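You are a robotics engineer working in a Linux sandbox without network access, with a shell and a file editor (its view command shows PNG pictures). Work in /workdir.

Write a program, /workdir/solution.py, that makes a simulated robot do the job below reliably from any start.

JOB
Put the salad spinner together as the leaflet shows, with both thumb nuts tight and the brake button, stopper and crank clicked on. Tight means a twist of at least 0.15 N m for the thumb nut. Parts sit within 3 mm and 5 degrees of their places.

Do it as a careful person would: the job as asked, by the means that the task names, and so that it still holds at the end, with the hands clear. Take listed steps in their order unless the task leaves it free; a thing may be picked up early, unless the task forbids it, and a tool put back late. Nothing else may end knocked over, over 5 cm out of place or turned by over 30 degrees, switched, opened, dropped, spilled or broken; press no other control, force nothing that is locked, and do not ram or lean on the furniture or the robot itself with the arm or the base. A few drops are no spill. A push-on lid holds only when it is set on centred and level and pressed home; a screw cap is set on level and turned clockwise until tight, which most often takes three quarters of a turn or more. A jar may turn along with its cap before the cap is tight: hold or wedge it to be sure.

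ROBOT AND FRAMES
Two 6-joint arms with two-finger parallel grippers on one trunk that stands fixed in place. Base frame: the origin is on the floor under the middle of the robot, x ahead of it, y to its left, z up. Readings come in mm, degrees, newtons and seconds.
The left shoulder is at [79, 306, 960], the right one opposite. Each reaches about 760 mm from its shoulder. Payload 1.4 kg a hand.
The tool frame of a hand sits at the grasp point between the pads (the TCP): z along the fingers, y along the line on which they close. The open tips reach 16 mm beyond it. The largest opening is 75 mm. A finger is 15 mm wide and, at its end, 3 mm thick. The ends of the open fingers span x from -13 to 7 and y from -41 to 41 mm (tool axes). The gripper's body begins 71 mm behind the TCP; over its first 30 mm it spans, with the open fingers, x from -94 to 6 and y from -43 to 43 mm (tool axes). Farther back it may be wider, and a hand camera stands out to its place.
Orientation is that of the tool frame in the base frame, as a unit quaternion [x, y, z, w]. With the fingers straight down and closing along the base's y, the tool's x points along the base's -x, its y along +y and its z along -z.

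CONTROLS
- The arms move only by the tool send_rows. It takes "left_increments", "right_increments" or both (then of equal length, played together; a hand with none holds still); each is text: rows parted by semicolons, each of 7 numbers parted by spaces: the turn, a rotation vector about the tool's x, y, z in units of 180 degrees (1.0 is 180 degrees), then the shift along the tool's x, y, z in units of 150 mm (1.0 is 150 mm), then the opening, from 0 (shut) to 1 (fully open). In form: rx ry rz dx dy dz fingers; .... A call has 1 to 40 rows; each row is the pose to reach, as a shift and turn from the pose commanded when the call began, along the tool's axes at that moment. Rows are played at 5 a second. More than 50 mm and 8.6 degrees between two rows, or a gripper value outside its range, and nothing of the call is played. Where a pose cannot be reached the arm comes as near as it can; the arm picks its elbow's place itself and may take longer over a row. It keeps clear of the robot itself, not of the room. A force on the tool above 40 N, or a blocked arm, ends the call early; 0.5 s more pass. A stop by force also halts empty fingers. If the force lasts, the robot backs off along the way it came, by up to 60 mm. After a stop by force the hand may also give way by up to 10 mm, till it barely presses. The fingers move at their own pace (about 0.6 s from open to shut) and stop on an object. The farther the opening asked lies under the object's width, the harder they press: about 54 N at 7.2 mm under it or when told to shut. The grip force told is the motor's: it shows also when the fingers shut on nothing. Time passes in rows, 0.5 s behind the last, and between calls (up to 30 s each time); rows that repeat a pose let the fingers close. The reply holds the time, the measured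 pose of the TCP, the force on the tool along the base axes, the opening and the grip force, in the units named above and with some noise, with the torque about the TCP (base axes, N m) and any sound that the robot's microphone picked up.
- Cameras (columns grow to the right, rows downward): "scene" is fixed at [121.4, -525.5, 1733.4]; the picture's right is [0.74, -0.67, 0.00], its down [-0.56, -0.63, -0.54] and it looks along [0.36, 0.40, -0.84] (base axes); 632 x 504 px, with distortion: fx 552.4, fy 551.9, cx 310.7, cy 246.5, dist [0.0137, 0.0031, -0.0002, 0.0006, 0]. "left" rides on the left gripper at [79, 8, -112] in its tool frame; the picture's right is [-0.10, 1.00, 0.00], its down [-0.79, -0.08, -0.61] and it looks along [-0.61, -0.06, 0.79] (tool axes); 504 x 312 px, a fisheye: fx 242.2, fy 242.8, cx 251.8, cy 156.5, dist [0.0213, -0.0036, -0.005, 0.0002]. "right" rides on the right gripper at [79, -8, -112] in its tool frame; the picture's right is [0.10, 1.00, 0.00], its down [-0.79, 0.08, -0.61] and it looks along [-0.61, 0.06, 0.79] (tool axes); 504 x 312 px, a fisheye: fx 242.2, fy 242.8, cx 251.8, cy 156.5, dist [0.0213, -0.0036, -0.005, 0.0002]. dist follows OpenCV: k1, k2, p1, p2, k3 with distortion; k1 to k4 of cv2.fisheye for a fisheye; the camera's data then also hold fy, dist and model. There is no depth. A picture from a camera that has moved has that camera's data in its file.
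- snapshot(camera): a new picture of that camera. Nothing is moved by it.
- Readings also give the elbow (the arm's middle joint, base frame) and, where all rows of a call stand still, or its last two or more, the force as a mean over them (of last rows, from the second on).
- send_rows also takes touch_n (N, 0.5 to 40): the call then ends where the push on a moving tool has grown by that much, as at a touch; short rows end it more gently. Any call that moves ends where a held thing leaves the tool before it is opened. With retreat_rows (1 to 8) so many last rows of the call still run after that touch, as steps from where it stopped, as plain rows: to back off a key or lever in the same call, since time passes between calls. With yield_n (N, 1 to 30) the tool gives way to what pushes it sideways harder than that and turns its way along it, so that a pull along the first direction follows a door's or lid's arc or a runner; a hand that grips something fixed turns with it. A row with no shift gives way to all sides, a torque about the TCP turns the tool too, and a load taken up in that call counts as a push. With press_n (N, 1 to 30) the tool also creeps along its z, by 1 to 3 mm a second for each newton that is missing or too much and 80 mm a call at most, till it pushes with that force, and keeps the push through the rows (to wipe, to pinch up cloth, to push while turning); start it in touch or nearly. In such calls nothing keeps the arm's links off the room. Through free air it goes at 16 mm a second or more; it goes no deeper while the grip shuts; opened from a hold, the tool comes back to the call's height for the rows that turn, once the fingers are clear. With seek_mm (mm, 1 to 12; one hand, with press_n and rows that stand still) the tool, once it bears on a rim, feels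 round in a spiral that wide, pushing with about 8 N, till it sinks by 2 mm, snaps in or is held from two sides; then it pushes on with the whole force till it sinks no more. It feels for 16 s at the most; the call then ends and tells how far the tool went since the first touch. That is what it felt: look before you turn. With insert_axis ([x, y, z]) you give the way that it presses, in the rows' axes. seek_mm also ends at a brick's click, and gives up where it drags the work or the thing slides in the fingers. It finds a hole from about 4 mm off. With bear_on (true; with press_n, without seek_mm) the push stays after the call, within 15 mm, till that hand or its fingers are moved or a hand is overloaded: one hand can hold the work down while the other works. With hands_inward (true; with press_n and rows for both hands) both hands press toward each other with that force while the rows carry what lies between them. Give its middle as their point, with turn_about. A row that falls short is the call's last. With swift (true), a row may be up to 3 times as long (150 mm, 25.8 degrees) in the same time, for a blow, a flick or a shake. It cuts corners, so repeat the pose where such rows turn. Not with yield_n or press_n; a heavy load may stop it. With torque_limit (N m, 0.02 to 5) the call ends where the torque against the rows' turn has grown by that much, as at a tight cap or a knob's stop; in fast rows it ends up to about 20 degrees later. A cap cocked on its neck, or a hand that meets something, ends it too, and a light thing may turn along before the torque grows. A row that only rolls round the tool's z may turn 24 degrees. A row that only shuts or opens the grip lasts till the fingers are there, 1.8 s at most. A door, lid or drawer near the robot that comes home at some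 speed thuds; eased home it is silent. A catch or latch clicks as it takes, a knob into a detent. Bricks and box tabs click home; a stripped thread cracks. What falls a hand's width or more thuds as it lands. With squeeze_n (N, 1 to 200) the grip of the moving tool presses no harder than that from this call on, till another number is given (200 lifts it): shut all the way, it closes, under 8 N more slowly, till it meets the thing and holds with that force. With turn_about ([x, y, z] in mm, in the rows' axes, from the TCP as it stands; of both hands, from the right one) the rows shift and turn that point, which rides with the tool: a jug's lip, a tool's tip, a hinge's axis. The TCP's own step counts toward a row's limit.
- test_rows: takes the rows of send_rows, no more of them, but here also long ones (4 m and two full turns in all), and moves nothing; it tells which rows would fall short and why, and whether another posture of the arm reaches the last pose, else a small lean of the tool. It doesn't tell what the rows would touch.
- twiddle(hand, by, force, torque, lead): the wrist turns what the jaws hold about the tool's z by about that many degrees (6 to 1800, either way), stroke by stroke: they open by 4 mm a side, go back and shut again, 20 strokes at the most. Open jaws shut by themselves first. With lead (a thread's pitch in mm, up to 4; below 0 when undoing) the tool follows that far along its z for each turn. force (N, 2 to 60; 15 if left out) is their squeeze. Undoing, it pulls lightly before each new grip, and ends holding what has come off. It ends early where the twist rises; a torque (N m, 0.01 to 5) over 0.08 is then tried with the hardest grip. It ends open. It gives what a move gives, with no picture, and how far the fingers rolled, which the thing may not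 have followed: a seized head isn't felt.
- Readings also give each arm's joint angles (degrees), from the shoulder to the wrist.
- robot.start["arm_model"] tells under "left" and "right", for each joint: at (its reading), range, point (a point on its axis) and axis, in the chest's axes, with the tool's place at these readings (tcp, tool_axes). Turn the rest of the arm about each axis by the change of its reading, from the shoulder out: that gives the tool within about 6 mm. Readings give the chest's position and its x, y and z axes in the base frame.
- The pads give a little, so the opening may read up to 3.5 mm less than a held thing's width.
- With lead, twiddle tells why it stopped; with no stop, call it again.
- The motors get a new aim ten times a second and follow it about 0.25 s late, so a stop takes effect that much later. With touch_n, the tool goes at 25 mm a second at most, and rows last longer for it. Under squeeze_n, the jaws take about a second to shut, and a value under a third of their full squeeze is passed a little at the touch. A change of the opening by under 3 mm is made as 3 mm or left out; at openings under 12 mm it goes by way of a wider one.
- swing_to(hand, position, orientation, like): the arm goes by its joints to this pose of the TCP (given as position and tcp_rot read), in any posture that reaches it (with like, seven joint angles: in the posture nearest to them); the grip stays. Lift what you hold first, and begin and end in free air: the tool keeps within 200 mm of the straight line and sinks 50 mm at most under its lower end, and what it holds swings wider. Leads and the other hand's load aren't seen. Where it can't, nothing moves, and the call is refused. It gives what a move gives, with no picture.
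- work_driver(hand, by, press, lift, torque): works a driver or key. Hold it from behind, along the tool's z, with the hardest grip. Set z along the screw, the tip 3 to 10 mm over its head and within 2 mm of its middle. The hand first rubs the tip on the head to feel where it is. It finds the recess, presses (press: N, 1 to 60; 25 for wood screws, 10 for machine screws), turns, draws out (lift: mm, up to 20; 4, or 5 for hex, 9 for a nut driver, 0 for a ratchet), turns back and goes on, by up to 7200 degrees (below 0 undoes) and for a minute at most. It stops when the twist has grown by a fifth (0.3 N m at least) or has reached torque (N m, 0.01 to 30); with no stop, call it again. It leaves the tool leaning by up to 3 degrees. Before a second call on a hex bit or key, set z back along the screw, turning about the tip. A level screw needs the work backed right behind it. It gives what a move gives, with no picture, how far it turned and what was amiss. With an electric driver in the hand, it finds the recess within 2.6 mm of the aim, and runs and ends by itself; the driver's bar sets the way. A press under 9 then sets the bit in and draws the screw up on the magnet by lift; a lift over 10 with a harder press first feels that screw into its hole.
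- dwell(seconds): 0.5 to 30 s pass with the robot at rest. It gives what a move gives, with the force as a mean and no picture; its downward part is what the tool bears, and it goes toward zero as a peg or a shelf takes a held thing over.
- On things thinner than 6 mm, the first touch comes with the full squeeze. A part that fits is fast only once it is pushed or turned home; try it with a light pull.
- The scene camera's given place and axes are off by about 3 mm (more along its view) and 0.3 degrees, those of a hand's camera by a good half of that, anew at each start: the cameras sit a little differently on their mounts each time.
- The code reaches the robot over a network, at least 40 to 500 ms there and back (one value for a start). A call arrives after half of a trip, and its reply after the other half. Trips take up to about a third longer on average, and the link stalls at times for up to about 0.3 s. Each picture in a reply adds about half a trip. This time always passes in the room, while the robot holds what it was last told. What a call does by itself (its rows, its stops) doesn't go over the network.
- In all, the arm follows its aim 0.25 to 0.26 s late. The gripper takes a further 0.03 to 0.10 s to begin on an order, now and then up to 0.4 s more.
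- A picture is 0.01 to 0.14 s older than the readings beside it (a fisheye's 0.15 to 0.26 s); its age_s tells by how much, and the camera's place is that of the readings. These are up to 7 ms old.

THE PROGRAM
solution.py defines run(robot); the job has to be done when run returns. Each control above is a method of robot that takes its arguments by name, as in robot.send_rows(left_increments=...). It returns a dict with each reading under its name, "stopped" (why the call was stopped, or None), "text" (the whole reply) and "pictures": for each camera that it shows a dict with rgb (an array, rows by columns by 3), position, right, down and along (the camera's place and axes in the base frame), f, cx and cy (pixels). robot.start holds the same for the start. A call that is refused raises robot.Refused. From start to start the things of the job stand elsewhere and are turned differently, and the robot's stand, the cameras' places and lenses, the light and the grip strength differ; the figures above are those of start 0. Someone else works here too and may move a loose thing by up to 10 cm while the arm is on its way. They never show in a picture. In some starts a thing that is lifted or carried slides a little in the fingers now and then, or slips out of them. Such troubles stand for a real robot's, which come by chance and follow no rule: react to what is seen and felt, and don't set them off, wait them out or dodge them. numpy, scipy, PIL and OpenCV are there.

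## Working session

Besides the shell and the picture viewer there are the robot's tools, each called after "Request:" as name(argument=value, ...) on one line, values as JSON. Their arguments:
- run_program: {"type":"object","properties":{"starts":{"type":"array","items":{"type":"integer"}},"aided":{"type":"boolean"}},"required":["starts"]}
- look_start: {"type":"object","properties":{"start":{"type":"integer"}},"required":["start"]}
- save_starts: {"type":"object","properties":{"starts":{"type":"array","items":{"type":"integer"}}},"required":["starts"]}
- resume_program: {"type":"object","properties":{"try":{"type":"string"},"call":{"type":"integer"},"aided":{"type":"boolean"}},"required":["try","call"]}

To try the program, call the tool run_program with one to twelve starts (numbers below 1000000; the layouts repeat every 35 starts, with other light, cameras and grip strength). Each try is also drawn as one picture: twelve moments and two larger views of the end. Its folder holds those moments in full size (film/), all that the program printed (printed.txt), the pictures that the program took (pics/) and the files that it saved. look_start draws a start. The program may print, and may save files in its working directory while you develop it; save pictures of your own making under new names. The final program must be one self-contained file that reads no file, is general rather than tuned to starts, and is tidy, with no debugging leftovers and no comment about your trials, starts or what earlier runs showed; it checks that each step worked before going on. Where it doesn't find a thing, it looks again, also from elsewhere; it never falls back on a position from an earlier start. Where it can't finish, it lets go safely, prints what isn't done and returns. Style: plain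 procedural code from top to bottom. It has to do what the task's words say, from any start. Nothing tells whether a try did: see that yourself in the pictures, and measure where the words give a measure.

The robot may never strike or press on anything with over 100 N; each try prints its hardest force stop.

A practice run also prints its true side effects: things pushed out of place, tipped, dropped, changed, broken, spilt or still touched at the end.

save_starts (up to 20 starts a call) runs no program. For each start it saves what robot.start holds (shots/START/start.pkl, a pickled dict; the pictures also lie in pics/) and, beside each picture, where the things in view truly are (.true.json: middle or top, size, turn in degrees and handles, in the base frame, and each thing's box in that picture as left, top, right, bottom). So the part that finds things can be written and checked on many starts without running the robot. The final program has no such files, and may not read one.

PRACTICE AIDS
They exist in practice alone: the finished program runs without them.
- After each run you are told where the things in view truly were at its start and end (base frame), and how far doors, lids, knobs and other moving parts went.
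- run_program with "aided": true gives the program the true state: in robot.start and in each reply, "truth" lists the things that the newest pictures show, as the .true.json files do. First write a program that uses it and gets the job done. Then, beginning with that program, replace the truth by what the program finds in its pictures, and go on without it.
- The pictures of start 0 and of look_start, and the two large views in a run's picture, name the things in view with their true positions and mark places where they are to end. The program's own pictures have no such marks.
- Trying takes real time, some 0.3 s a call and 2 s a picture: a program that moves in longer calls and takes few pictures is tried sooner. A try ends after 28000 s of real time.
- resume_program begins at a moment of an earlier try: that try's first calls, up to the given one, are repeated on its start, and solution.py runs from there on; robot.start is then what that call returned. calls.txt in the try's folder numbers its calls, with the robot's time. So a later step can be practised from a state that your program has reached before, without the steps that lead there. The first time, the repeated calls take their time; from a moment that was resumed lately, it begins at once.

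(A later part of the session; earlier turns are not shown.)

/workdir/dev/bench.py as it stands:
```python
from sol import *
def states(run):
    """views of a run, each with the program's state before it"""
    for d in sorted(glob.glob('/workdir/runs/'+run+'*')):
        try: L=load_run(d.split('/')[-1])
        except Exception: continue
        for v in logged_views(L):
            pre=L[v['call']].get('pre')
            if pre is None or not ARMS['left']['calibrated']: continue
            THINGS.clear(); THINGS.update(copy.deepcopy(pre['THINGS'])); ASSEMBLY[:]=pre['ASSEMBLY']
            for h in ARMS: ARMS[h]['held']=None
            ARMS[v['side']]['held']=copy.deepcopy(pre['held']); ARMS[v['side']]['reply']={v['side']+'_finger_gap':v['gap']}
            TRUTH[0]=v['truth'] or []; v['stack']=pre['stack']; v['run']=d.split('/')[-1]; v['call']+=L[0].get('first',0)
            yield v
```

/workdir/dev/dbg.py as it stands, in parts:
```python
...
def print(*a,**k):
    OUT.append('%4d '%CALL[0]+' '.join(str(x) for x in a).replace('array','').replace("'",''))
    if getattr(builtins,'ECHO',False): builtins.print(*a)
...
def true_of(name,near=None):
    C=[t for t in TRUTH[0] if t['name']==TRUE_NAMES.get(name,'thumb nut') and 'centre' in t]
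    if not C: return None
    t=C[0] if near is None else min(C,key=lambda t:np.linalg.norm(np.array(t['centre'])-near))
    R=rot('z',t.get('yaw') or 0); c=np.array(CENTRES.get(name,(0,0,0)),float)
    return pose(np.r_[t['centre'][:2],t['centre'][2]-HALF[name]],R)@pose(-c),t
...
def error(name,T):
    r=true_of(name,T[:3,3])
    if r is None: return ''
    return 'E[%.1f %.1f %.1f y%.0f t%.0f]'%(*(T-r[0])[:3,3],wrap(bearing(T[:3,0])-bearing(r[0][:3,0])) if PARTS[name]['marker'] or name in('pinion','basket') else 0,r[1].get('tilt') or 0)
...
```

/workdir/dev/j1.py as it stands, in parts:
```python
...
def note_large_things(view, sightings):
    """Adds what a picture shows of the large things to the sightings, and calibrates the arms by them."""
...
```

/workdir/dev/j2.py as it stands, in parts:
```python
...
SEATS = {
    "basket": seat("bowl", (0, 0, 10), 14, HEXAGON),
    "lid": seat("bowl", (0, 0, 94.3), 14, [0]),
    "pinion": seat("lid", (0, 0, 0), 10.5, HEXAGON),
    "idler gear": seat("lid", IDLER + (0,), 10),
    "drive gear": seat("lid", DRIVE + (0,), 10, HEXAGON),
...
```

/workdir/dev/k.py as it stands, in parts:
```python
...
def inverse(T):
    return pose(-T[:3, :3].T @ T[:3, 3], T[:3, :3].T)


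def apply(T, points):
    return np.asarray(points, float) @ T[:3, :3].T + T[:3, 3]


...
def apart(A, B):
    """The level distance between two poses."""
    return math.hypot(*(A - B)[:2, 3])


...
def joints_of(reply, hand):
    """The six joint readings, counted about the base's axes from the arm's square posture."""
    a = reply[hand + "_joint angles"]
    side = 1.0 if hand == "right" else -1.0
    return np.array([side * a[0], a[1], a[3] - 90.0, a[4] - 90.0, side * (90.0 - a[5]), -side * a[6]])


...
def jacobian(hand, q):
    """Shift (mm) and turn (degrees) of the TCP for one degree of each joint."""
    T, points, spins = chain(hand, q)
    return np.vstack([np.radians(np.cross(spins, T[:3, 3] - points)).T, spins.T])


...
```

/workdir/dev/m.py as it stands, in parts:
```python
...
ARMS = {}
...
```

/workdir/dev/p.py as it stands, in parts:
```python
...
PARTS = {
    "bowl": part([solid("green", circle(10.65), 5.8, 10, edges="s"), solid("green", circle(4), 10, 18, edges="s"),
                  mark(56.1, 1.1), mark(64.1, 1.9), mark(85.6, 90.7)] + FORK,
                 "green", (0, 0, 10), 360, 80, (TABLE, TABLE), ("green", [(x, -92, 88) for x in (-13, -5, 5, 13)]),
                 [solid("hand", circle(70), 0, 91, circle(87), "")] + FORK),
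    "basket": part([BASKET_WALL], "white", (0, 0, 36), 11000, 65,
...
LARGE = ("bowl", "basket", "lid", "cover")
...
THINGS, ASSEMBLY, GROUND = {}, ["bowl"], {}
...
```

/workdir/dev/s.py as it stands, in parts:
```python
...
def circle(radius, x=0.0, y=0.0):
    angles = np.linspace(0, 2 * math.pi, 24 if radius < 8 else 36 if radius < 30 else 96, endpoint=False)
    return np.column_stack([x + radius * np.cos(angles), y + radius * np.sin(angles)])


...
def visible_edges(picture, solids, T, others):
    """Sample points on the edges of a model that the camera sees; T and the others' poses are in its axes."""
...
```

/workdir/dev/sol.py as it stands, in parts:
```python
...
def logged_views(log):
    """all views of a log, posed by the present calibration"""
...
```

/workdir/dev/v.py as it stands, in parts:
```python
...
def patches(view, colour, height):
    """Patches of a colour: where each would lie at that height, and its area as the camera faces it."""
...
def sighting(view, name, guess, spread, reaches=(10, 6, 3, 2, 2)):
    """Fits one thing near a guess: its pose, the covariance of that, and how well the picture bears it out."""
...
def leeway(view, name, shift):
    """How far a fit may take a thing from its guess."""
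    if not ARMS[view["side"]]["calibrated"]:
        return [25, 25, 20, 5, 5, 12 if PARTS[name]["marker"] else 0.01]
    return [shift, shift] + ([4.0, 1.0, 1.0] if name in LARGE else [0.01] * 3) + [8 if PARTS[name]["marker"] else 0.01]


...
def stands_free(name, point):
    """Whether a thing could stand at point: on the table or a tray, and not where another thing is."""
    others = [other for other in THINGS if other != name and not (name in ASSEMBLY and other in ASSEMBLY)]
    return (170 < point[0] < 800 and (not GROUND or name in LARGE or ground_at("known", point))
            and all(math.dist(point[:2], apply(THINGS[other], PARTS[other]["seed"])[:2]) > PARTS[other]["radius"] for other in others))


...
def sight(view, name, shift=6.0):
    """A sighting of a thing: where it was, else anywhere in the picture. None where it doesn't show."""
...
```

View /tmp/a.png

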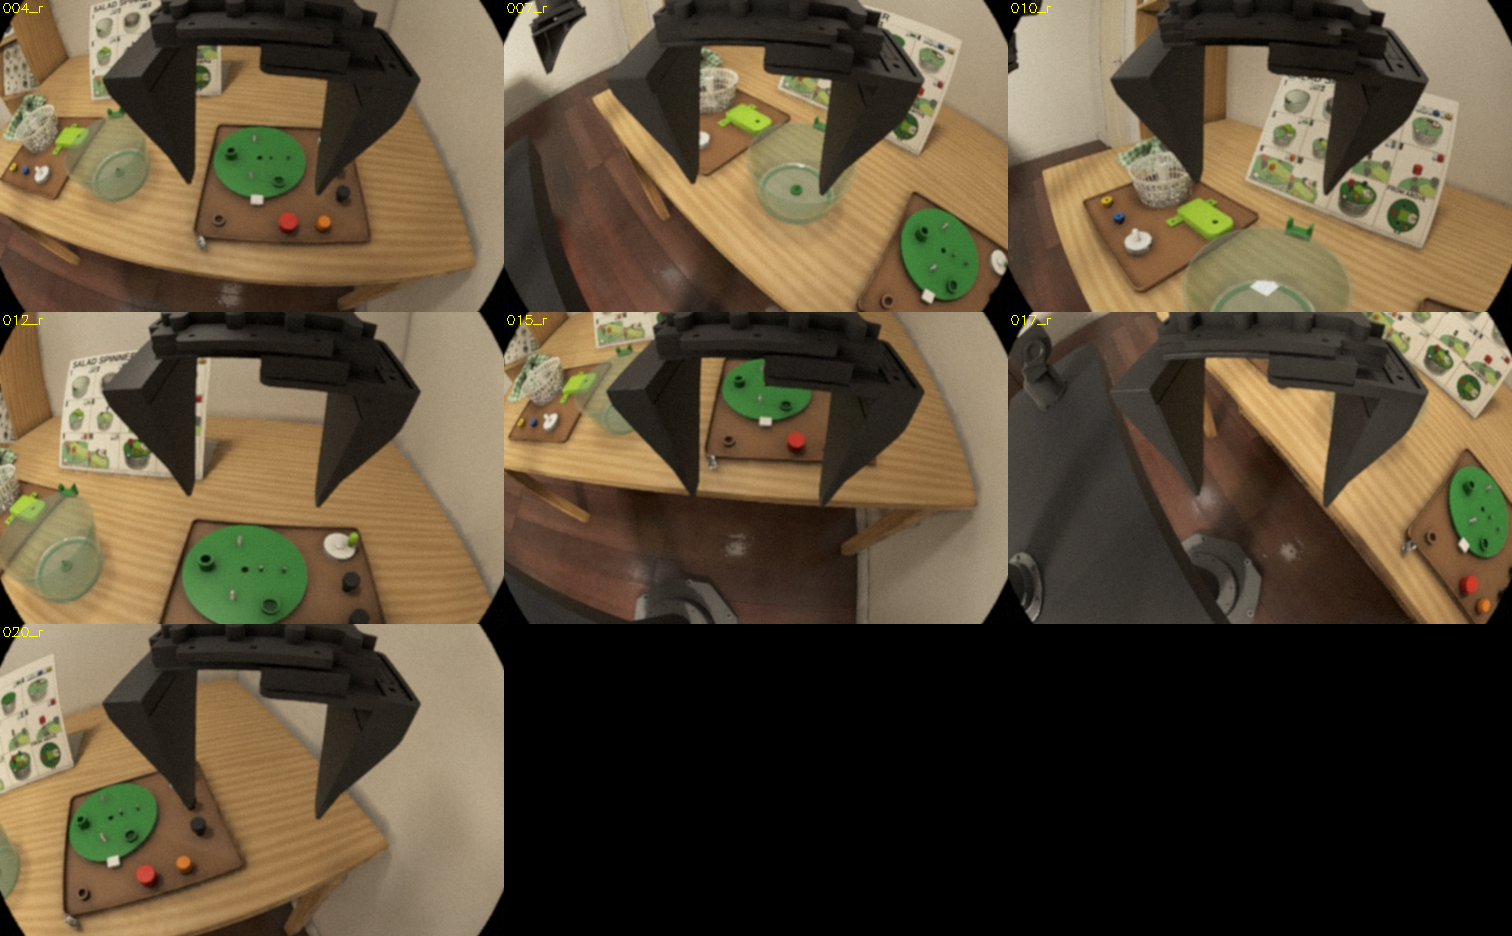

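```bash
cd /workdir/dev; cat > t32.py <<'EOF'
from sol import *
import re
rows=[]
for d in sorted(glob.glob('/workdir/runs/036*')):
    L=pickle.load(open(d+'/log.pkl','rb')); 
    for l in open(d+'/out.txt'):
        w=l.split()
        if len(w)>2 and w[1]=='lowered':
            i=int(w[0]); n=int(w[2]); z=float(re.search(r'\[(.*?)\]',l).group(1).split()[2])
            if L[i+1]['name']!='send_rows' or not list(L[i+1]['args'].values())[0].split(';')[0].endswith(' 0.0000000') or L[i]['note']['cmd'] is None: continue
            h=L[i]['note']['hand']
            if list(L[i]['args'].values())[0].split(';')[0].endswith(' 0.0000000'): continue
            lag=[(L[j]['note']['cmd']-joints_of(L[j]['reply'],h))[1] for j in range(i-n,i+1)]
            q=joints_of(L[i]['reply'],h)
            rows.append((d[-2:],h[0],round(jacobian(h,q)[2,1],1),z,np.round(lag,2)))
for r in rows: print(*r)
EOF
python3 t32.py | awk '{print}' | head -70; grep -n -A6 "plan lid" /workdir/runs/036_start31/out.txt | head -24 | cut -c1-200
```

```text
t0 l -9.7 -2.0 [-0.4   1.07  1.47  1.17]
t0 r -9.3 -1.2 [0.12 1.43 1.62 1.48]
t0 l -7.3 0.5 [-0.11  0.93]
t0 r -10.7 -4.3 [0.7  1.6  2.25 1.84]
t0 l -7.7 -1.3 [0.11 1.26 1.13]
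11 l -7.4 -1.6 [-0.31  1.5   1.32]
11 l -7.1 -2.8 [-0.19  1.53  1.18]
11 l -7.2 -0.0 [-0.08  1.14  1.15]
11 r -7.8 -1.8 [-0.16  1.57  1.42]
11 l -5.1 0.5 [-0.2  0.9]
11 l -4.9 0.1 [-0.48  0.93]
11 l -5.1 -1.8 [-0.36  1.23  0.85]
11 l -7.3 -1.1 [-0.41  1.1   1.35  1.16]
11 r -7.0 -1.0 [-0.32  1.17  1.35  1.29]
11 r -6.0 -1.3 [-0.04  1.17  0.99]
11 r -5.6 -0.1 [0.14 1.29 1.25]
11 r -5.0 0.9 [0.2  1.07]
11 r -5.0 -0.7 [-0.04  1.19  1.06]
11 r -8.2 -0.1 [0.45 1.81 1.76]
31 l -8.6 -2.6 [0.01 1.6  1.36]
31 l -8.9 -1.2 [0.05 1.47 1.35]
31 r -9.2 -2.0 [0.43 1.75 1.53]
31 l -7.0 -2.2 [0.14 1.14 1.38 0.99]
31 l -6.7 -0.9 [-0.13  1.2   1.  ]
31 l -6.6 0.7 [-0.19  1.03]
31 l -8.9 -3.4 [0.31 0.29]
31 r -9.3 1.0 [0.25 1.52 1.64]
31 r -8.3 -2.3 [0.14 1.67 1.37]
31 r -7.4 -0.4 [0.07 1.32 1.23]
31 r -7.0 0.4 [-0.09  1.12  1.24  1.32]
31 r -7.3 1.0 [0.08 1.   1.14]
31 r -10.5 0.7 [0.09 1.49 1.62 1.62]
33 r -5.5 0.5 [-0.17  1.  ]
33 l -6.6 -1.5 [-0.23  1.31  1.17]
33 r -6.6 -0.1 [-0.04  1.43  1.39]
33 l -4.4 0.1 [-0.4   0.87]
33 l -4.5 -0.1 [0.03 0.84]
33 l -5.0 0.5 [0.14 0.92]
33 l -7.2 -0.4 [0.08 1.54 1.47]
33 r -5.8 0.9 [-0.12  1.06]
33 r -6.7 0.5 [0.1  1.51 1.63]
33 r -3.4 0.0 [0.58 1.31 1.32]
33 r -4.3 -0.5 [0.23 1.29 1.7  1.45]
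33 r -4.6 -0.7 [0.11 1.29 1.66 1.41]
33 r -7.9 -0.1 [0.48 1.71 1.74]
t9 r -5.6 -1.6 [-0.19  1.35  1.07]
t9 l -6.5 -0.3 [-0.19  1.28  1.23]
t9 r -5.9 -0.4 [0.19 1.27 1.13]
t9 l -4.2 -0.0 [-0.25  0.83]
t9 l -4.5 -0.3 [-0.7   0.82]
t9 r -8.2 -1.8 [-0.03  1.42  1.63  1.52]
t9 l -7.2 1.0 [-0.03  1.16  1.31]
t9 r -6.3 0.5 [0.24 1.14 1.23]
t9 r -7.0 0.9 [-0.26  1.15  1.38  1.45]
t9 r -6.4 0.4 [0.02 1.15 1.21]
t9 r -4.4 -0.7 [-0.12  0.67]
t9 r -5.1 0.9 [-0.38  1.13]
t9 r -8.0 0.7 [-0.28  1.29  1.46]
56: 116 plan lid right cost 3.1 grip [-54.   0.   3.] q [ 17.  64. -35. -48. -12. -30.] [ 43.  49. -26. -41.  14.  34.] tilt 24
57- 118   base basket None
58- 118 the basket doesnt show; trying again
59- 124   look bowl left (q0.75, ([-0.2,  1.4, -0.6, -0.1,  0.2,  0.4]), E[2.1 -0.2 0.4 y0 t0])
60- 127   look lid right (q0.80, ([-0.2, -0.7, -0.1, -0. ,  0.1, -0.1]), E[1.2 0.7 -0.6 y-0 t0])
61: 127 plan lid right cost 3.1 grip [-54.   0.   3.] q [ 17.  64. -35. -48. -12. -30.] [ 43.  49. -27. -41.  14.  34.] tilt 24
62- 129   base basket None
63- 129 the basket doesnt show; trying again
64- 135   look bowl left (q0.74, ([ 0.4,  0.5,  0. , -0.3,  0.1, -0.1]), E[2.6 0.2 0.4 y-0 t0])
65- 138   look lid right (q0.85, ([-0. ,  0.4,  0.1, -0.2,  0.1,  0.1]), E[1.2 1.2 -0.4 y-0 t0])
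66: 138 plan lid right cost 3.1 grip [-54.   0.   3.] q [ 17.  64. -35. -48. -12. -30.] [ 43.  49. -27. -41.  14.  34.] tilt 24
67- 140   base basket None
68- 140 the basket doesnt show; trying again
69- 146   look bowl left (q0.74, ([-0.3, -0.7, -0.1, -0.3,  0. , -0.1]), E[2.3 -0.5 0.4 y-0 t0])
70- 149   look lid right (q0.81, ([ 0.1, -0. , -0.2, -0. , -0.1,  0.1]), E[1.3 1.2 -0.6 y-0 t0])
71: 149 plan lid right cost 3.1 grip [-54.   0.   3.] q [ 17.  64. -35. -48. -12. -30.] [ 43.  49. -27. -41.  14.  34.] tilt 24
72- 151   base basket None
73- 151 the basket doesnt show; trying again
74- 157   look bowl left (q0.77, ([ 0.2,  0.4,  0.1, -0.4,  0.1,  0.1]), E[2.5 -0.1 0.5 y-0 t0])
75- 160   look lid right (q0.80, ([ 0.4, -0.6,  0. ,  0.1,  0.1, -0.1]), E[1.7 0.5 -0.6 y-0 t0])
76: 160 plan lid right cost 3.2 grip [-54.   0.   3.] q [ 17.  64. -35. -48. -12. -30.] [ 43.  49. -27. -41.  14.  34.] tilt 24
77- 162   base basket (q0.63, ([-2.2,  3.7,  2.4,  0.7,  0.2, -0. ]), E[0.2 3.6 1.9 y-0 t0])
78- 164   pick look lid q0.81 [ 0.3 -0.5  0.3 -0.   0.1 -0.3] E[2.1 0.1 -0.3 y-0 t0]
79- 166   pick look lid q0.79 [-0.  -0.1  0.1  0.1  0.1 -0. ] E[2.1 -0.1 -0.2 y-0 t0]
```

```bash
cd /workdir/dev; for s in 0 9 11 31 33; do awk '/plan lid/{p=1} /== lid/{p=0} p' /workdir/runs/036_start$s/out.txt | grep -E "base|held|insert|pick look" | tail -7 | cut -c1-150; echo; done
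```

```text
  96   base basket (q0.89, ([ 2.9, -3.9,  1.1, -0.4, -0.1, -0. ]), E[3.4 -3.2 -0.5 y-3 t0])
  98   pick look lid q0.90 [ 0.1  1.2 -0.2  0.1  0.   0.3] E[0.3 -0.3 -0.4 y0 t0]
 100   pick look lid q0.84 [-0.3  0.9  0.3  0.1  0.  -0.1] E[0.0 0.6 -0.1 y0 t0]
 108   held lid q0.75 [-0.7 -0.3  0.3  0.4  0.2  0.4] gap 20.7 E[-0.1 0.3 0.4 y-1 t4]
 110   held lid q0.70 [-0.1 -0.1  0.  -0.   0.1 -0.1] gap 20.7 E[2.9 -2.2 0.7 y0 t2]
 112   held lid q0.72 [ 0.  -0.1  0.1  0.1  0.1  0.1] gap 20.7 E[2.6 -2.0 0.6 y0 t1]
 122   insert lid try 0 0 0 height 2.3

 116   base basket (q0.86, ([-0.6,  0.3,  0.5,  0.6, -0. , -0. ]), E[-1.1 0.8 -0.7 y-1 t0])
 118   pick look lid q0.83 [ 0.2  2.   0.  -0.2  0.   0.2] E[-0.3 1.4 0.6 y0 t0]
 120   pick look lid q0.79 [-0.3 -0.2 -0.2 -0.3  0.1 -0.1] E[-0.6 1.2 0.5 y0 t0]
 127   held lid q0.75 [ 0.6 -0.2  0.2 -0.1 -0.1  0.1] gap 20.8 E[-0.7 0.3 1.5 y0 t1]
 129   held lid q0.77 [-0.2 -0.1  0.1 -0.3 -0.  -0.1] gap 20.8 E[0.2 -2.3 0.3 y-0 t1]
 131   held lid q0.75 [-0.   0.1 -0.1  0.2 -0.   0.1] gap 20.8 E[-0.2 -1.3 1.0 y0 t1]
 142   insert lid try 0 0 0 height 1.9

 137   base basket (q0.77, ([-3.3,  3.7,  0.4,  0.9,  0.2, -0. ]), E[0.6 -0.0 2.4 y-1 t0])
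 139   pick look lid q0.79 [-0.3 -0.4  0.6 -0.3  0.2 -0.2] E[0.2 0.8 0.1 y-0 t0]
 141   pick look lid q0.84 [-0.1  0.2 -0.1 -0.2  0.2  0. ] E[0.2 1.0 0.0 y-0 t0]
 147   held lid q0.80 [ 0.7 -0.6 -0.3 -0.1 -0.1  0.2] gap 20.8 E[-0.6 0.3 0.5 y-0 t2]
 149   held lid q0.79 [-0.1 -0.2  0.3 -0.3 -0.3 -0.2] gap 20.8 E[1.0 -3.4 3.4 y-0 t1]
 151   held lid q0.77 [-0.  -0.  -0.2  0.1 -0.1 -0. ] gap 20.8 E[1.4 -3.7 3.1 y-0 t1]
 162   insert lid try 0 0 0 height 0.6

 166   pick look lid q0.79 [-0.  -0.1  0.1  0.1  0.1 -0. ] E[2.1 -0.1 -0.2 y-0 t0]
 173   held lid q0.73 [-0.6 -1.   0.1 -0.   0.3 -0.3] gap 20.7 E[1.7 0.3 -0.3 y-1 t3]
 175   held lid q0.77 [ 2.  -1.7 -2.  -0.5  0.2 -3. ] gap 20.7 E[0.1 2.0 3.2 y-0 t4]
 177   held lid q0.72 [ 0.4  0.3 -0.5  0.9 -0.5 -0.5] gap 20.7 E[2.0 0.4 3.0 y0 t1]
 188   insert lid try 0 0 0 height 7.0
 192   held lid q0.73 [ 2.1 -2.3 -2.3 -2.8  0.3 -3.3] gap 20.4 E[1.1 0.0 2.0 y-1 t4]
 200   insert lid try 0 0 0 height 0.9

 112   base basket (q0.91, ([-0.2, -1.5,  0.8,  0.6, -0.2, -0. ]), E[-0.6 -0.0 2.8 y1 t0])
 114   pick look lid q0.83 [-0.1  1.9  0.7 -0.2  0.1  0.2] E[-1.0 2.6 0.3 y-0 t0]
 116   pick look lid q0.77 [-0.2 -0.3 -0.4 -0.3  0.3 -0.1] E[-1.2 2.3 -0.1 y-0 t0]
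 123   held lid q0.81 [-0.2 -0.8 -0.2 -0.1  0.2  0.2] gap 20.9 E[-1.5 2.6 0.7 y-0 t2]
 125   held lid q0.60 [ 1.6 -3.4 -1.9  1.  -0.2 -4.1] gap 20.6 E[0.7 -2.1 4.0 y1 t0]
 127   held lid q0.72 [ 0.2 -0.5 -0.2  0.6 -0.2 -0.7] gap 20.6 E[-0.8 -1.7 3.7 y0 t0]
 138   insert lid try 0 0 0 height 1.5
```

```bash
cd /workdir/dev; cat > t33.py <<'EOF'
exec(open('bench.py').read())
I=[]
for v in states('036'):
    if v['stack'][-1]=='look' and v['stack'][-2]=='fit_part' or v['stack'][-1]=='fit_part':
        s=sighting(v,'basket',THINGS['basket'],leeway(v,'basket',6)); s2=sighting(v,'bowl',THINGS['bowl'],leeway(v,'bowl',6))
        e=visible_edges(v['picture'],PARTS['basket']['solids'],inverse(v['camera'])@s['pose'],v['hand'])
        print(v['run'],v['call'],'q%.2f'%s['quality'],len(e['pixel']),error('basket',s['pose']),np.sqrt(np.diag(s['covariance'])).round(1),'bowl q%.2f'%s2['quality'],error('bowl',s2['pose']))
        im=v['picture']['rgb'][...,::-1].copy()
        for p in e['pixel']: cv2.circle(im,tuple(np.round(p).astype(int)),0,(0,0,255),-1)
        if len(I)<6 and v['call'] not in(129,140,151): I.append(im[::-1,::-1])
cv2.imwrite('/tmp/a.png',np.vstack([np.hstack(I[:3]),np.hstack(I[3:6])]))
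EOF
python3 t33.py
```

```text
036_start0 96 q0.89 61 E[3.4 -3.2 -0.5 y-3 t0] [0.3 0.4 0.2 0.3 0.5 0. ] bowl q0.65 E[2.3 -1.1 -0.9 y-4 t0]
036_start11 137 q0.77 117 E[0.6 -0.0 2.4 y-1 t0] [0.3 0.2 0.3 0.2 0.3 0. ] bowl q0.93 E[0.7 -0.1 3.5 y0 t0]
036_start31 118 q0.53 122 E[0.5 3.3 2.2 y-0 t0] [0.2 0.4 0.3 0.3 0.2 0. ] bowl q0.84 E[1.2 3.2 3.2 y-0 t0]
036_start31 129 q0.59 115 E[0.2 4.1 2.2 y0 t0] [0.2 0.5 0.3 0.4 0.2 0. ] bowl q0.81 E[0.7 3.7 3.2 y0 t0]
036_start31 140 q0.56 119 E[0.6 3.5 2.3 y-0 t0] [0.2 0.4 0.3 0.3 0.2 0. ] bowl q0.82 E[1.3 3.3 3.1 y0 t0]
036_start31 151 q0.51 122 E[-0.0 4.1 2.2 y-0 t0] [0.3 0.5 0.3 0.4 0.2 0. ] bowl q0.83 E[0.6 3.5 3.1 y-0 t0]
036_start31 162 q0.63 115 E[0.2 3.6 1.9 y-0 t0] [0.2 0.4 0.3 0.3 0.2 0. ] bowl q0.75 E[3.6 5.8 0.6 y-0 t0]
036_start33 112 q0.91 75 E[-0.6 -0.0 2.8 y1 t0] [0.4 0.3 0.3 0.4 0.3 0. ] bowl q0.85 E[-0.9 0.3 3.7 y-2 t0]
036_start9 116 q0.86 85 E[-1.1 0.8 -0.7 y-1 t0] [0.4 0.3 0.3 0.3 0.3 0. ] bowl q0.75 E[-1.3 0.5 0.0 y-3 t0]
```

View /tmp/a.png

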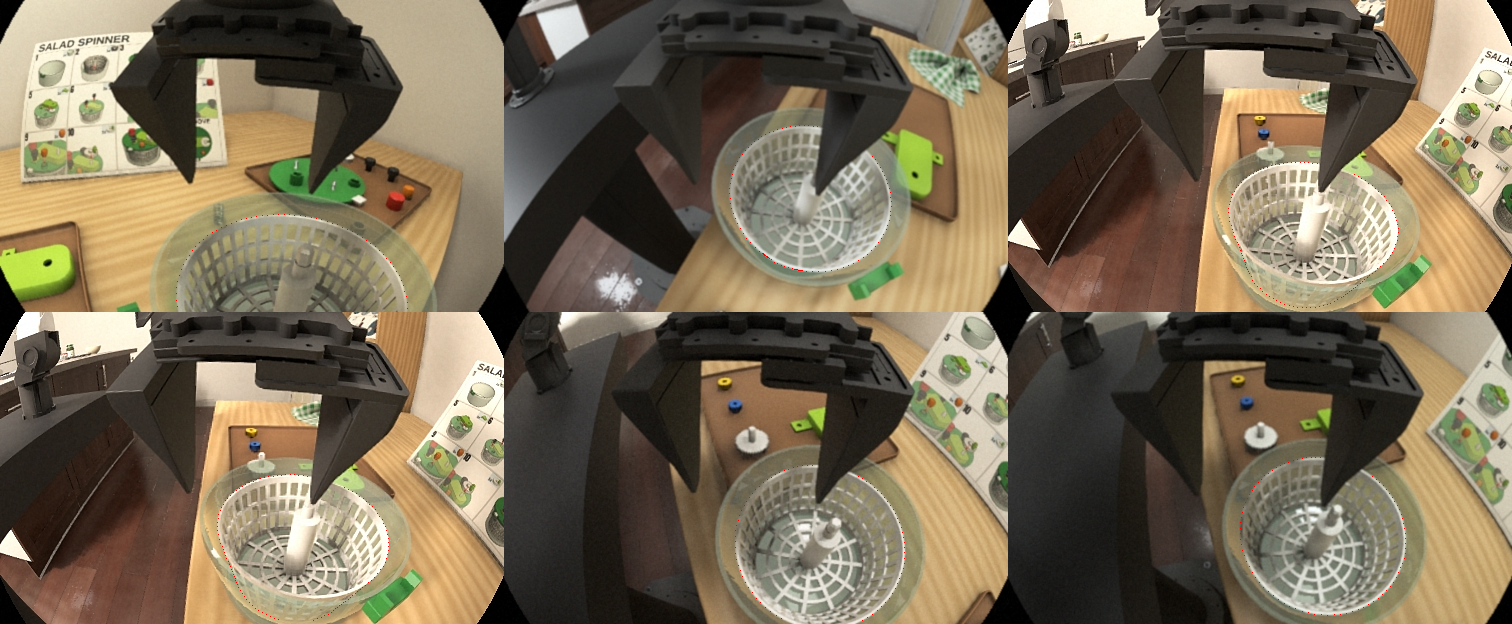

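```bash
cd /workdir/dev; for s in 0 9 11 31 33; do awk '/plan lid/{p=1} /== lid/{p=0} p' /workdir/runs/036_start$s/out.txt | grep -E "plan|lowered|press|insert|check|look lid" | tail -12 | cut -c1-170; echo; done
```

```text
 100   pick look lid q0.84 [-0.3  0.9  0.3  0.1  0.  -0.1] E[0.0 0.6 -0.1 y0 t0]
 105   lowered 3 [-1.5  0.2 -1.2  0.4  0.1  0.1] [-4.0, 0.8, 0.8]
 118   lowered 1 [-1.4  0.3 -4.1 -0.1  0.5  0. ] [-2.1, -1.6, -0.1]
 119     press 0 4.0 [-3.  -1.   4.1 -0.4  1.1  0.4] F [2.7, 1.7, 1.1] 
 120     press 0 4.0 [-2.5 -1.4  2.7 -0.6  0.5  0.8] F [0.3, -0.3, 1.7] 
 121     press 2 2.7 [-2.6 -1.9  2.6 -0.8  0.5  0.9] F [1.5, 2.0, 2.1] 
 122     press 4 0.0 [-3.1 -1.7  2.3 -0.7  0.6  0.9] F [0.4, 0.4, 3.9] 
 122   insert lid try 0 0 0 height 2.3
 127   check lid right True q0.75 [-5.3  0.7  4.5  0.5  2.3 -0.5] R[2.3 -0.9 5.2 y-2 t2]
 129   check lid right True q0.75 [-6.1  0.   4.1  0.3  2.4 -0.4] R[2.3 -0.9 5.2 y-2 t2]
 131   check lid right True q0.75 [-4.9  1.   4.   0.4  2.2 -0.4] R[2.3 -0.9 5.2 y-2 t2]
 133   look lid right (q0.77, ([-5.8,  2.1,  4.2,  0.4,  2.1, -0.1]), E[0.0 -0.8 -0.6 y-0 t2])

 118   pick look lid q0.83 [ 0.2  2.   0.  -0.2  0.   0.2] E[-0.3 1.4 0.6 y0 t0]
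 120   pick look lid q0.79 [-0.3 -0.2 -0.2 -0.3  0.1 -0.1] E[-0.6 1.2 0.5 y0 t0]
 124   lowered 2 [-0.5 -0.4 -0.4  0.1  0.   0.1] [-1.4, -0.6, 0.8]
 137   lowered 1 [-1.7 -1.8 -6.  -0.6  0.9 -0. ] [-0.7, -1.3, -1.1]
 138     press 0 4.0 [-0.7 -1.1  5.7 -0.1  0.   0. ] F [-0.4, -1.4, -1.0] 
 139     press 0 4.0 [-0.6 -1.5  2.2 -0.3  0.2 -0. ] F [0.1, -0.4, -0.3] 
 140     press 0 2.2 [-0.1 -1.5  3.2 -0.2  0.  -0.2] F [0.2, -0.5, -1.0] 
 141     press 2 3.2 [-0.5 -1.7  2.  -0.2  0.1 -0.2] F [0.1, 1.0, 1.8] 
 142     press 4 0.0 [-0.9 -1.5  1.9 -0.2  0.1 -0.1] F [-0.2, -1.2, -0.1] 
 142   insert lid try 0 0 0 height 1.9
 147   check lid right True q0.78 [ 0.8 -0.5  0.4  0.5  0.1  0.7] R[-1.2 0.7 1.2 y0 t0]
 149   look lid right (q0.78, ([ 0.8, -0.6,  0.4,  0.6,  0.2,  0.8]), E[0.2 -0.9 -0.5 y-0 t0])

 135 plan lid right cost 0.9 grip [-54.   0.   3.] q [ 11.  62. -33. -30.   0. -44.] [ 54.  39.  -9. -30.   0.  53.] tilt 0
 139   pick look lid q0.79 [-0.3 -0.4  0.6 -0.3  0.2 -0.2] E[0.2 0.8 0.1 y-0 t0]
 141   pick look lid q0.84 [-0.1  0.2 -0.1 -0.2  0.2  0. ] E[0.2 1.0 0.0 y-0 t0]
 144   lowered 2 [-0.6 -0.2 -1.8 -0.1  0.1  0.1] [0.6, -0.3, 0.1]
 158   lowered 1 [-3.  -0.5 -3.6 -0.4  0.7  0.2] [0.3, 0.0, 0.3]
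 159     press 0 4.0 [-1.1  0.1  2.4 -0.4  0.3  0. ] F [0.3, 1.1, -2.2] 
 160     press 0 2.4 [-0.2 -0.6  1.1 -0.1  0.  -0. ] F [0.0, 0.5, -1.0] 
 161     press 2 1.1 [-0.2 -0.7  0.8 -0.1  0.1  0. ] F [0.2, 0.5, 0.5] 
 162     press 4 0.0 [-1.2 -0.1  0.6 -0.   0.2  0.1] F [1.1, 1.1, 2.2] 
 162   insert lid try 0 0 0 height 0.6
 168   check lid left True q0.82 [-0.7  1.1 -1.  -0.3  0.1 -0.6] R[0.8 -0.7 1.2 y-1 t0]
 170   look lid left (q0.82, ([-0.8,  1. , -0.9, -0.2,  0.1, -0.5]), E[-0.7 0.6 1.3 y0 t0])

 186     press 0 4.0 [ 1.7  0.8  7.1  0.4 -0.8 -0. ] F [1.9, 2.3, 2.9] 
 187     press 2 4.0 [-0.5 -0.4  6.6 -0.1 -0.4  0.2] F [0.1, 0.1, 0.7] 
 188     press 4 0.0 [-2.7 -1.7  7.  -0.4  0.4 -0.2] F [1.4, 1.2, 3.5] 
 188   insert lid try 0 0 0 height 7.0
 196   lowered 1 [-1.5 -1.5 -6.6 -0.8  0.7 -0.1] [0.3, 0.0, -0.4]
 197     press 0 4.0 [-0.3 -0.5  1.1 -0.4  0.3 -0.1] F [-0.4, -0.5, -0.9] 
 198     press 0 1.1 [-0.3 -0.5  1.8  0.1 -0.  -0.1] F [2.0, 1.0, 1.6] 
 199     press 2 1.8 [-0.7 -0.7  1.3 -0.1 -0.  -0.1] F [1.3, 0.9, 1.5] 
 200     press 4 0.0 [-0.3 -2.   0.9 -0.2  0.  -0.1] F [0.3, 0.3, 1.8] 
 200   insert lid try 0 0 0 height 0.9
 206   check lid left True q0.79 [ 1.4 -2.8 -1.6 -0.1 -0.  -0.4] R[-1.1 0.3 1.2 y1 t0]
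 208   look lid left (q0.75, ([ 1.3, -2.9, -1.6, -0.1, -0.1, -0.4]), E[2.5 1.7 0.1 y-0 t0])

 114   pick look lid q0.83 [-0.1  1.9  0.7 -0.2  0.1  0.2] E[-1.0 2.6 0.3 y-0 t0]
 116   pick look lid q0.77 [-0.2 -0.3 -0.4 -0.3  0.3 -0.1] E[-1.2 2.3 -0.1 y-0 t0]
 120   lowered 2 [-0.6  0.  -0.1  0.2  0.   0.2] [-0.8, -1.4, 0.0]
 133   lowered 1 [-1.1  0.4 -3.9  0.3  0.6 -0. ] [-2.2, -1.0, -1.6]
 134     press 0 4.0 [-0.6  0.7  3.9 -0.1  0.4  0.1] F [0.0, -0.4, -2.1] 
 135     press 0 3.9 [-0.4  0.8  2.1  0.   0.3 -0. ] F [1.2, 1.2, 0.9] 
 136     press 0 2.1 [-0.2  0.6  2.2  0.1  0.3  0. ] F [0.3, 1.6, 1.2] 
 137     press 2 2.2 [-0.4  1.1  1.9  0.1  0.3  0.1] F [0.8, 1.5, 3.2] 
 138     press 4 0.0 [-0.2  0.7  1.5  0.2  0.3  0. ] F [0.6, 1.4, 1.7] 
 138   insert lid try 0 0 0 height 1.5
 143   check lid right True q0.73 [ 0.8 -0.4  0.1  0.6  0.1 -1.4] R[1.0 0.5 1.2 y-1 t0]
 145   look lid right (q0.72, ([ 0.7, -0.2,  0.1,  0.4, -0. , -1.6]), E[-0.2 -0.6 2.7 y-1 t0])
```

```bash
cd /workdir/dev; python3 t31.py
```

```text
pinion
   start0p   2 elev 20 fixed [-0.8  0.8 -2.9  0.9] free [-0.8  0.8 -2.9  0.8] sd 0.3
   start11p  2 elev 58 fixed [-0.3  0.3 -0.8  0.7] free [-0.4  0.2  2.9  0.8] sd 2.1
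   start31p  2 elev 50 fixed [0.6 0.6 0.4 0.6] free [ 0.8  0.5 -3.2  0.6] sd 2.9
   start33p  2 elev 50 fixed [-0.6 -0.1 -1.2  0.7] free [-0.5 -0.1 -3.2  0.8] sd 1.3
   start9p   2 elev 51 fixed [-0.4  0.2  0.5  0.8] free [-0.4  0.  -3.   0.8] sd 0.2
idler gear
   start0i   13 elev 19 fixed [0.4 0.6 3.7 0.8] free [0.4 0.5 1.6 0.8] sd 1.3
   start11i  2 elev 58 fixed [ 0.2  0.6 -0.4  0.6] free [0.1 0.7 2.  0.6] sd 3.9
   start31i  2 elev 51 fixed [ 0.  -0.3 -0.3  0.6] free [ 0.1 -0.4 -3.   0.7] sd 2.0
   start33i  2 elev 51 fixed [-0.1  0.8 -1.   0.6] free [-0.1  0.9  0.9  0.6] sd 0.0
   start9i   2 elev 51 fixed [-0.5  0.5  0.5  0.7] free [-0.5  0.7  2.3  0.7] sd 2.5
drive gear
   start11d  2 elev 52 fixed [ 0.4  0.3 -0.3  0.6] free [0.4 0.3 0.2 0.6] sd 0.1
   start31d  2 elev 45 fixed [-0.7 -0.6  1.3  0.6] free [-1.5 -1.1 -4.9  0.7] sd 0.4
   start33d  2 elev 45 fixed [ 0.7  0.7 -0.4  0.5] free [ 0.1  0.1 -6.5  0.6] sd 0.7
   start9d   2 elev 54 fixed [0.3 1.  3.9 0.5] free [ 0.1  0.8 -2.4  0.5] sd 1.8
nut
   start11f  2 elev 52 fixed [ 1.2 -0.5 -0.6  0.4] free [ 1.1 -0.4  1.1  0.5] sd 0.3
   start11s  2 elev 50 fixed [ 0.5 -0.9  0.   0.6] free [ 0.3 -0.9 -1.   0.6] sd 0.6
   start31f  1 elev 32 fixed [ 0.1 -0.3 -2.2  0.7] free [ 0.3 -0.4 -4.2  0.6] sd 0.0
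   start31s  2 elev 36 fixed [ 0.6  0.8 -1.7  0.8] free [ 0.6  0.9 -2.9  0.8] sd 0.2
   start33f  2 elev 51 fixed [-0.3 -1.  -0.9  0.9] free [-0.3 -1.  -1.1  0.9] sd 0.3
   start33s  2 elev 59 fixed [ 0.5 -0.7 -0.4  0.8] free [ 0.6 -0.6  1.   0.8] sd 0.2
   start9f   2 elev 59 fixed [0.9 0.2 3.2 0.8] free [0.9 0.1 1.5 0.8] sd 0.3
   start9s   2 elev 59 fixed [ 0.4 -0.4  3.1  0.9] free [ 0.5 -0.5  0.7  0.9] sd 0.4
button
   start11b  2 elev 51 fixed [ 0.4 -0.6 -1.1  0.8] free [ 0.4 -0.6 -0.7  0.8] sd 0.5
   start31b  2 elev 36 fixed [-0.3  1.1 -0.7  0.8] free [-0.4  1.1 -0.4  0.8] sd 0.0
   start33b  2 elev 59 fixed [ 0.1 -0.5  0.   0.6] free [ 0.2 -0.5 -0.2  0.7] sd 1.4
   start9b   2 elev 60 fixed [0.5 0.4 1.5 0.7] free [0.6 0.4 1.2 0.7] sd 0.1
stopper
   start11s  2 elev 43 fixed [ 0.3 -0.8 -0.7  0.7] free [ 0.3 -0.9 -1.7  0.7] sd 0.5
   start31s  2 elev 28 fixed [-0.  -0.  -0.6  0.7] free [-0.   0.  -1.6  0.7] sd 0.1
   start33s  2 elev 58 fixed [ 0.7 -0.4  0.3  0.9] free [ 0.7 -0.5  1.   0.9] sd 0.1
   start9s   2 elev 59 fixed [ 0.6 -1.1  2.8  0.8] free [ 0.7 -1.1  1.3  0.9] sd 1.0
crank
   start11c  3 elev 41 fixed [-1.3 -1.3 -4.5  0.8] free [-1.5 -1.4 -3.6  0.8] sd 0.6
   start31c  2 elev 20 fixed [ 0.3 -0.6 -3.9  0.7] free [ 0.2 -0.6 -1.4  0.7] sd 0.3
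   start33c  2 elev 49 fixed [ 1.5 -2.1 -0.9  0.7] free [ 1.5 -2.1  0.1  0.7] sd 0.6
   start9c   2 elev 52 fixed [ 1.6 -1.4  2.4  0.6] free [ 1.7 -1.3  0.2  0.7] sd 0.4
spring
   start31s  2 elev 30 fixed [0.4 1.8 4.  0.6] free [0.4 1.8 4.  0.6] sd 0.1
   start33s  2 elev 51 fixed [-0.4  0.2  0.7  0.7] free [-0.4  0.2  0.5  0.7] sd 0.1
   start9s   3 elev 60 fixed [ 1.8  0.1 -0.7  0.4] free [ 1.   1.3 -0.1  0.5] sd 4.5
```

```bash
cd /workdir/dev; cat > t34.py <<'EOF'
exec(open('bench.py').read())
R={}; loc={}; pk={}
for v in states('036'):
    held=ARMS[v['side']]['held']
    if not held and v['stack'][-1]=='pick':
        n=min(THINGS,key=lambda n:apart(THINGS[n],v['tool']) if n not in ASSEMBLY else 1e9)
        if n in LARGE: continue
        key=(v['run'],n); s=sight(v,n)
        if not s: continue
        if key not in loc or v['call']>loc[key][1]+3: loc[key]=(THINGS[n].copy(),v['call']); pk[key]=[]
        line=apply(s['pose'],PARTS[n]['seed'])-v['camera'][:3,3]; line/=np.linalg.norm(line); c=np.hypot(*line[:2])
        pk[key].append((np.degrees(np.arccos(c)),(s['pose']-loc[key][0])[:2,3]@line[:2]/c/c))
    if not held or 'hover' not in v['stack'] or SEATS[held['name']]['base']!='lid' or held['name']=='cover': continue
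    name=held['name']; guess=v['tool']@held['place']; eye=v['camera']; key=(v['run'],name)
    if key in R: continue
    r=true_of(name,guess[:3,3]); b=true_of('lid'); seen=sight(v,'lid')
    if not r or not b or not seen: continue
    p=SEATS[name]['poses'][0][:3,3]; off=apply(seen['pose'],p)-apply(b[0],p)+[0,0,0.6]
    sd=PARTS[name]['seed']; truth=apply(r[0],sd)+off
    line=apply(guess,sd)-eye[:3,3]; line/=np.linalg.norm(line)
    R[key]=line@(apply(guess,sd)-truth)
    print(key[0][9:],name.ljust(11),'in-hand err %5.1f'%R[key],' picks(el,slide)',np.round(pk.get(key,[]),1).tolist())
EOF
python3 t34.py
```

```text
0 pinion      in-hand err  -2.9  picks(el,slide) [[34.5, 0.7], [27.7, -1.4]]
0 idler gear  in-hand err   4.0  picks(el,slide) [[33.0, 10.6], [27.7, 8.1]]
11 pinion      in-hand err  -0.9  picks(el,slide) [[65.5, -0.9], [61.5, -0.1]]
11 idler gear  in-hand err  -0.6  picks(el,slide) [[65.7, -2.0], [61.5, -0.2]]
11 drive gear  in-hand err  -0.0  picks(el,slide) [[61.2, -0.4], [57.0, 0.3]]
11 first nut   in-hand err  -0.8  picks(el,slide) [[59.8, -0.4], [55.5, -0.5]]
11 second nut  in-hand err   0.1  picks(el,slide) [[59.4, -0.3], [54.6, -0.2]]
11 button      in-hand err  -1.0  picks(el,slide) [[59.1, -0.5], [54.6, 0.3]]
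11 stopper     in-hand err  -0.9  picks(el,slide) [[52.7, 0.3], [47.5, -0.3]]
11 crank       in-hand err  -3.6  picks(el,slide) [[51.7, 0.5], [48.0, -1.4]]
31 pinion      in-hand err   0.2  picks(el,slide) [[59.6, -1.4], [54.7, -1.7]]
31 idler gear  in-hand err   0.2  picks(el,slide) [[59.3, -1.5], [55.2, -1.3]]
31 drive gear  in-hand err   1.7  picks(el,slide) [[54.9, 0.5], [50.3, 0.2]]
31 first nut   in-hand err  -2.0  picks(el,slide) [[40.8, 1.7], [36.1, 0.2]]
31 second nut  in-hand err  -1.4  picks(el,slide) [[47.1, 1.4], [43.1, 0.1]]
31 spring      in-hand err   3.8  picks(el,slide) [[41.7, 2.4], [35.9, 2.1]]
31 button      in-hand err  -1.2  picks(el,slide) [[47.7, 1.0], [42.0, 0.8]]
31 stopper     in-hand err  -0.7  picks(el,slide) [[40.5, 3.1], [34.1, 0.7]]
31 crank       in-hand err  -3.8  picks(el,slide) [[35.2, -0.4], [28.2, -0.9]]
33 pinion      in-hand err  -1.4  picks(el,slide) [[59.1, -0.9], [54.4, -0.6]]
33 idler gear  in-hand err  -1.2  picks(el,slide) [[59.2, -1.2], [54.5, -0.7]]
33 drive gear  in-hand err  -0.8  picks(el,slide) [[54.9, -0.1], [49.7, -0.1]]
33 first nut   in-hand err  -1.4  picks(el,slide) [[59.7, -0.3], [55.2, -0.6]]
33 second nut  in-hand err  -0.3  picks(el,slide) [[65.5, -2.0], [61.7, 0.2]]
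33 spring      in-hand err   1.1  picks(el,slide) [[59.1, 3.6], [55.4, 1.9]]
33 button      in-hand err  -0.3  picks(el,slide) [[66.0, -0.8], [62.1, -0.8]]
33 stopper     in-hand err   0.3  picks(el,slide) [[65.4, -0.7], [61.3, -0.1]]
33 crank       in-hand err  -0.4  picks(el,slide) [[59.3, -0.5], [55.0, -0.7]]
9 pinion      in-hand err   0.2  picks(el,slide) [[59.7, -1.2], [55.0, -0.9]]
9 idler gear  in-hand err   0.6  picks(el,slide) [[60.1, -1.5], [55.3, -2.2]]
9 drive gear  in-hand err   3.9  picks(el,slide) [[61.2, 6.0], [57.7, 6.0]]
9 first nut   in-hand err   3.0  picks(el,slide) [[66.6, -1.1], [62.4, 0.2]]
9 second nut  in-hand err   2.9  picks(el,slide) [[66.1, -2.0], [61.8, -0.2]]
9 spring      in-hand err  -0.3  picks(el,slide) [[67.0, -0.1], [63.0, -0.8]]
9 button      in-hand err   1.3  picks(el,slide) [[66.2, -2.1], [61.7, -0.7]]
9 stopper     in-hand err   3.1  picks(el,slide) [[65.9, -1.6], [61.3, -0.1]]
9 crank       in-hand err   2.5  picks(el,slide) [[60.0, -0.1], [54.6, -0.2]]
```

```bash
cd /workdir/dev; cat > t35.py <<'EOF'
from sol import *
L=pickle.load(open('/workdir/runs/036_start22/log.pkl','rb'))
V=logged_views(L); S=[]
for v in V: note_large_things(v,S)
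print({n:T[:3,3].round() for n,T in THINGS.items()})
for v in V:
    TRUTH[0]=v['truth']; r=true_of('bowl')
    print(v['call'],r and r[0][:3,3].round(),[(p[:2].round().tolist(),round(a/360,2)) for p,a in patches(v,'green',750) if 0.2<a/360<4 and stands_free('bowl',p)])
EOF
python3 t35.py; cat lay.py; python3 - <<'EOF'
import json,glob
for s in range(35):
    f=glob.glob('/workdir/shots/%d/pics/*scene*.true.json'%s)
    if not f: continue
    T=json.load(open(f[0])); T=T if isinstance(T,list) else T.get('things',T)
    print(s,[(t['name'].split()[-1],[round(x) for x in t['centre'][:2]]) for t in T if t['name'] in('spinner bowl','spinner lid','gear cover','brake spring')],end=' | ' if s%2==0 else '\n')
EOF
```

```text
{'lid': array([ 584., -290.,  754.])}
4 [527.  -7. 740.] [([703.0, 596.0], 0.21), ([716.0, 107.0], 0.41)]
6 [527.  -7. 740.] [([541.0, 1.0], 0.83)]
8 [527.  -7. 740.] [([726.0, 60.0], 1.62), ([712.0, 676.0], 0.32), ([746.0, 683.0], 0.6)]
10 [527.  -7. 740.] [([706.0, 125.0], 1.16)]
12 [527.  -7. 740.] []
14 [527.  -7. 740.] []
16 [527.  -7. 740.] []
LAY=pickle.load(open('/workdir/dev/layouts.pkl','rb'))
def layout(s):
    reset(); L=LAY[s]
    for n in PARTS:
        t=L.get(TRUE_NAMES.get(n,{'first nut':'nutA','second nut':'nutB'}.get(n)))
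        if t is None: THINGS[n]=pose([280,-260,740]); continue
        THINGS[n]=pose(np.r_[t['centre'][:2],t['foot_top_z'][0]],rot('z',t['yaw']))@pose(-np.array(CENTRES.get(n,(0,0,0)),float))
    return L
0 [('bowl', [457, -131]), ('lid', [608, -388]), ('cover', [619, 52]), ('spring', [620, -186])] | 1 [('bowl', [429, 49]), ('lid', [484, -235]), ('cover', [484, 246]), ('spring', [493, -90])]
2 [('bowl', [561, -20]), ('lid', [622, -284]), ('cover', [559, 207]), ('spring', [413, -71])] | 3 [('bowl', [426, -79]), ('lid', [491, -312]), ('cover', [496, 153]), ('spring', [301, -245])]
4 [('bowl', [412, -34]), ('lid', [541, -272]), ('cover', [568, 167]), ('spring', [363, -158])] | 5 [('bowl', [487, -5]), ('lid', [500, -301]), ('cover', [494, 185]), ('spring', [446, -120])]
6 [('bowl', [417, 7]), ('lid', [566, -237]), ('cover', [546, 203]), ('spring', [416, -196])] | 7 [('bowl', [536, -24]), ('lid', [524, -306]), ('cover', [521, 180]), ('spring', [354, -94])]
8 [('bowl', [524, -144]), ('lid', [523, -374]), ('cover', [559, 75]), ('spring', [390, -204])] | 9 [('bowl', [402, -107]), ('lid', [416, -380]), ('cover', [436, 83]), ('spring', [439, -225])]
10 [('bowl', [524, 35]), ('lid', [598, -206]), ('cover', [576, 261]), ('spring', [400, -109])] | 11 [('bowl', [476, -17]), ('lid', [500, -237]), ('cover', [485, 178]), ('spring', [329, -84])]
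12 [('bowl', [517, 16]), ('lid', [539, -249]), ('cover', [524, 241]), ('spring', [355, -98])] | 13 [('bowl', [439, -28]), ('lid', [449, -287]), ('cover', [436, 188]), ('spring', [306, -211])]
14 [('bowl', [555, -72]), ('lid', [608, -370]), ('cover', [570, 118]), ('spring', [447, -207])] | 15 [('bowl', [471, -9]), ('lid', [518, -276]), ('cover', [520, 186]), ('spring', [471, -146])]
16 [('bowl', [411, -64]), ('lid', [525, -320]), ('cover', [530, 140]), ('spring', [586, -153])] | 17 [('bowl', [371, -36]), ('lid', [464, -277]), ('cover', [446, 203]), ('spring', [278, -183])]
18 [('bowl', [427, -169]), ('lid', [472, -394]), ('cover', [415, 62]), ('spring', [288, -267])] | 19 [('bowl', [478, -144]), ('lid', [523, -454]), ('cover', [523, 33]), ('spring', [377, -276])]
20 [('bowl', [447, -109]), ('lid', [498, -388]), ('cover', [464, 114]), ('spring', [299, -326])] | 21 [('bowl', [456, -85]), ('lid', [494, -366]), ('cover', [496, 103]), ('spring', [461, -223])]
22 [('bowl', [533, -6]), ('lid', [581, -288]), ('cover', [612, 193]), ('spring', [409, -213])] | 23 [('bowl', [471, -5]), ('lid', [511, -268]), ('cover', [519, 173]), ('spring', [515, -124])]
24 [('bowl', [406, -7]), ('lid', [521, -274]), ('cover', [484, 203]), ('spring', [303, -177])] | 25 [('bowl', [536, -18]), ('lid', [611, -267]), ('cover', [564, 221]), ('spring', [454, -189])]
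26 [('bowl', [430, -146]), ('lid', [438, -375]), ('cover', [416, 94]), ('spring', [254, -222])] | 27 [('bowl', [580, 41]), ('lid', [601, -240]), ('cover', [577, 255]), ('spring', [450, -20])]
28 [('bowl', [514, 54]), ('lid', [542, -197]), ('cover', [555, 227]), ('spring', [368, -60])] | 29 [('bowl', [408, -146]), ('lid', [480, -395]), ('cover', [468, 55])]
30 [('bowl', [372, -15]), ('lid', [504, -268]), ('cover', [495, 198]), ('spring', [551, -81])] | 31 [('bowl', [598, 43]), ('lid', [597, -210]), ('cover', [586, 257]), ('spring', [422, -35])]
32 [('bowl', [466, -53]), ('lid', [513, -333]), ('cover', [546, 153]), ('spring', [434, -194])] | 33 [('bowl', [386, -59]), ('lid', [449, -284]), ('cover', [458, 125]), ('spring', [257, -209])]
34 [('bowl', [464, -1]), ('lid', [586, -247]), ('cover', [562, 201]), ('spring', [438, -212])] | 
```

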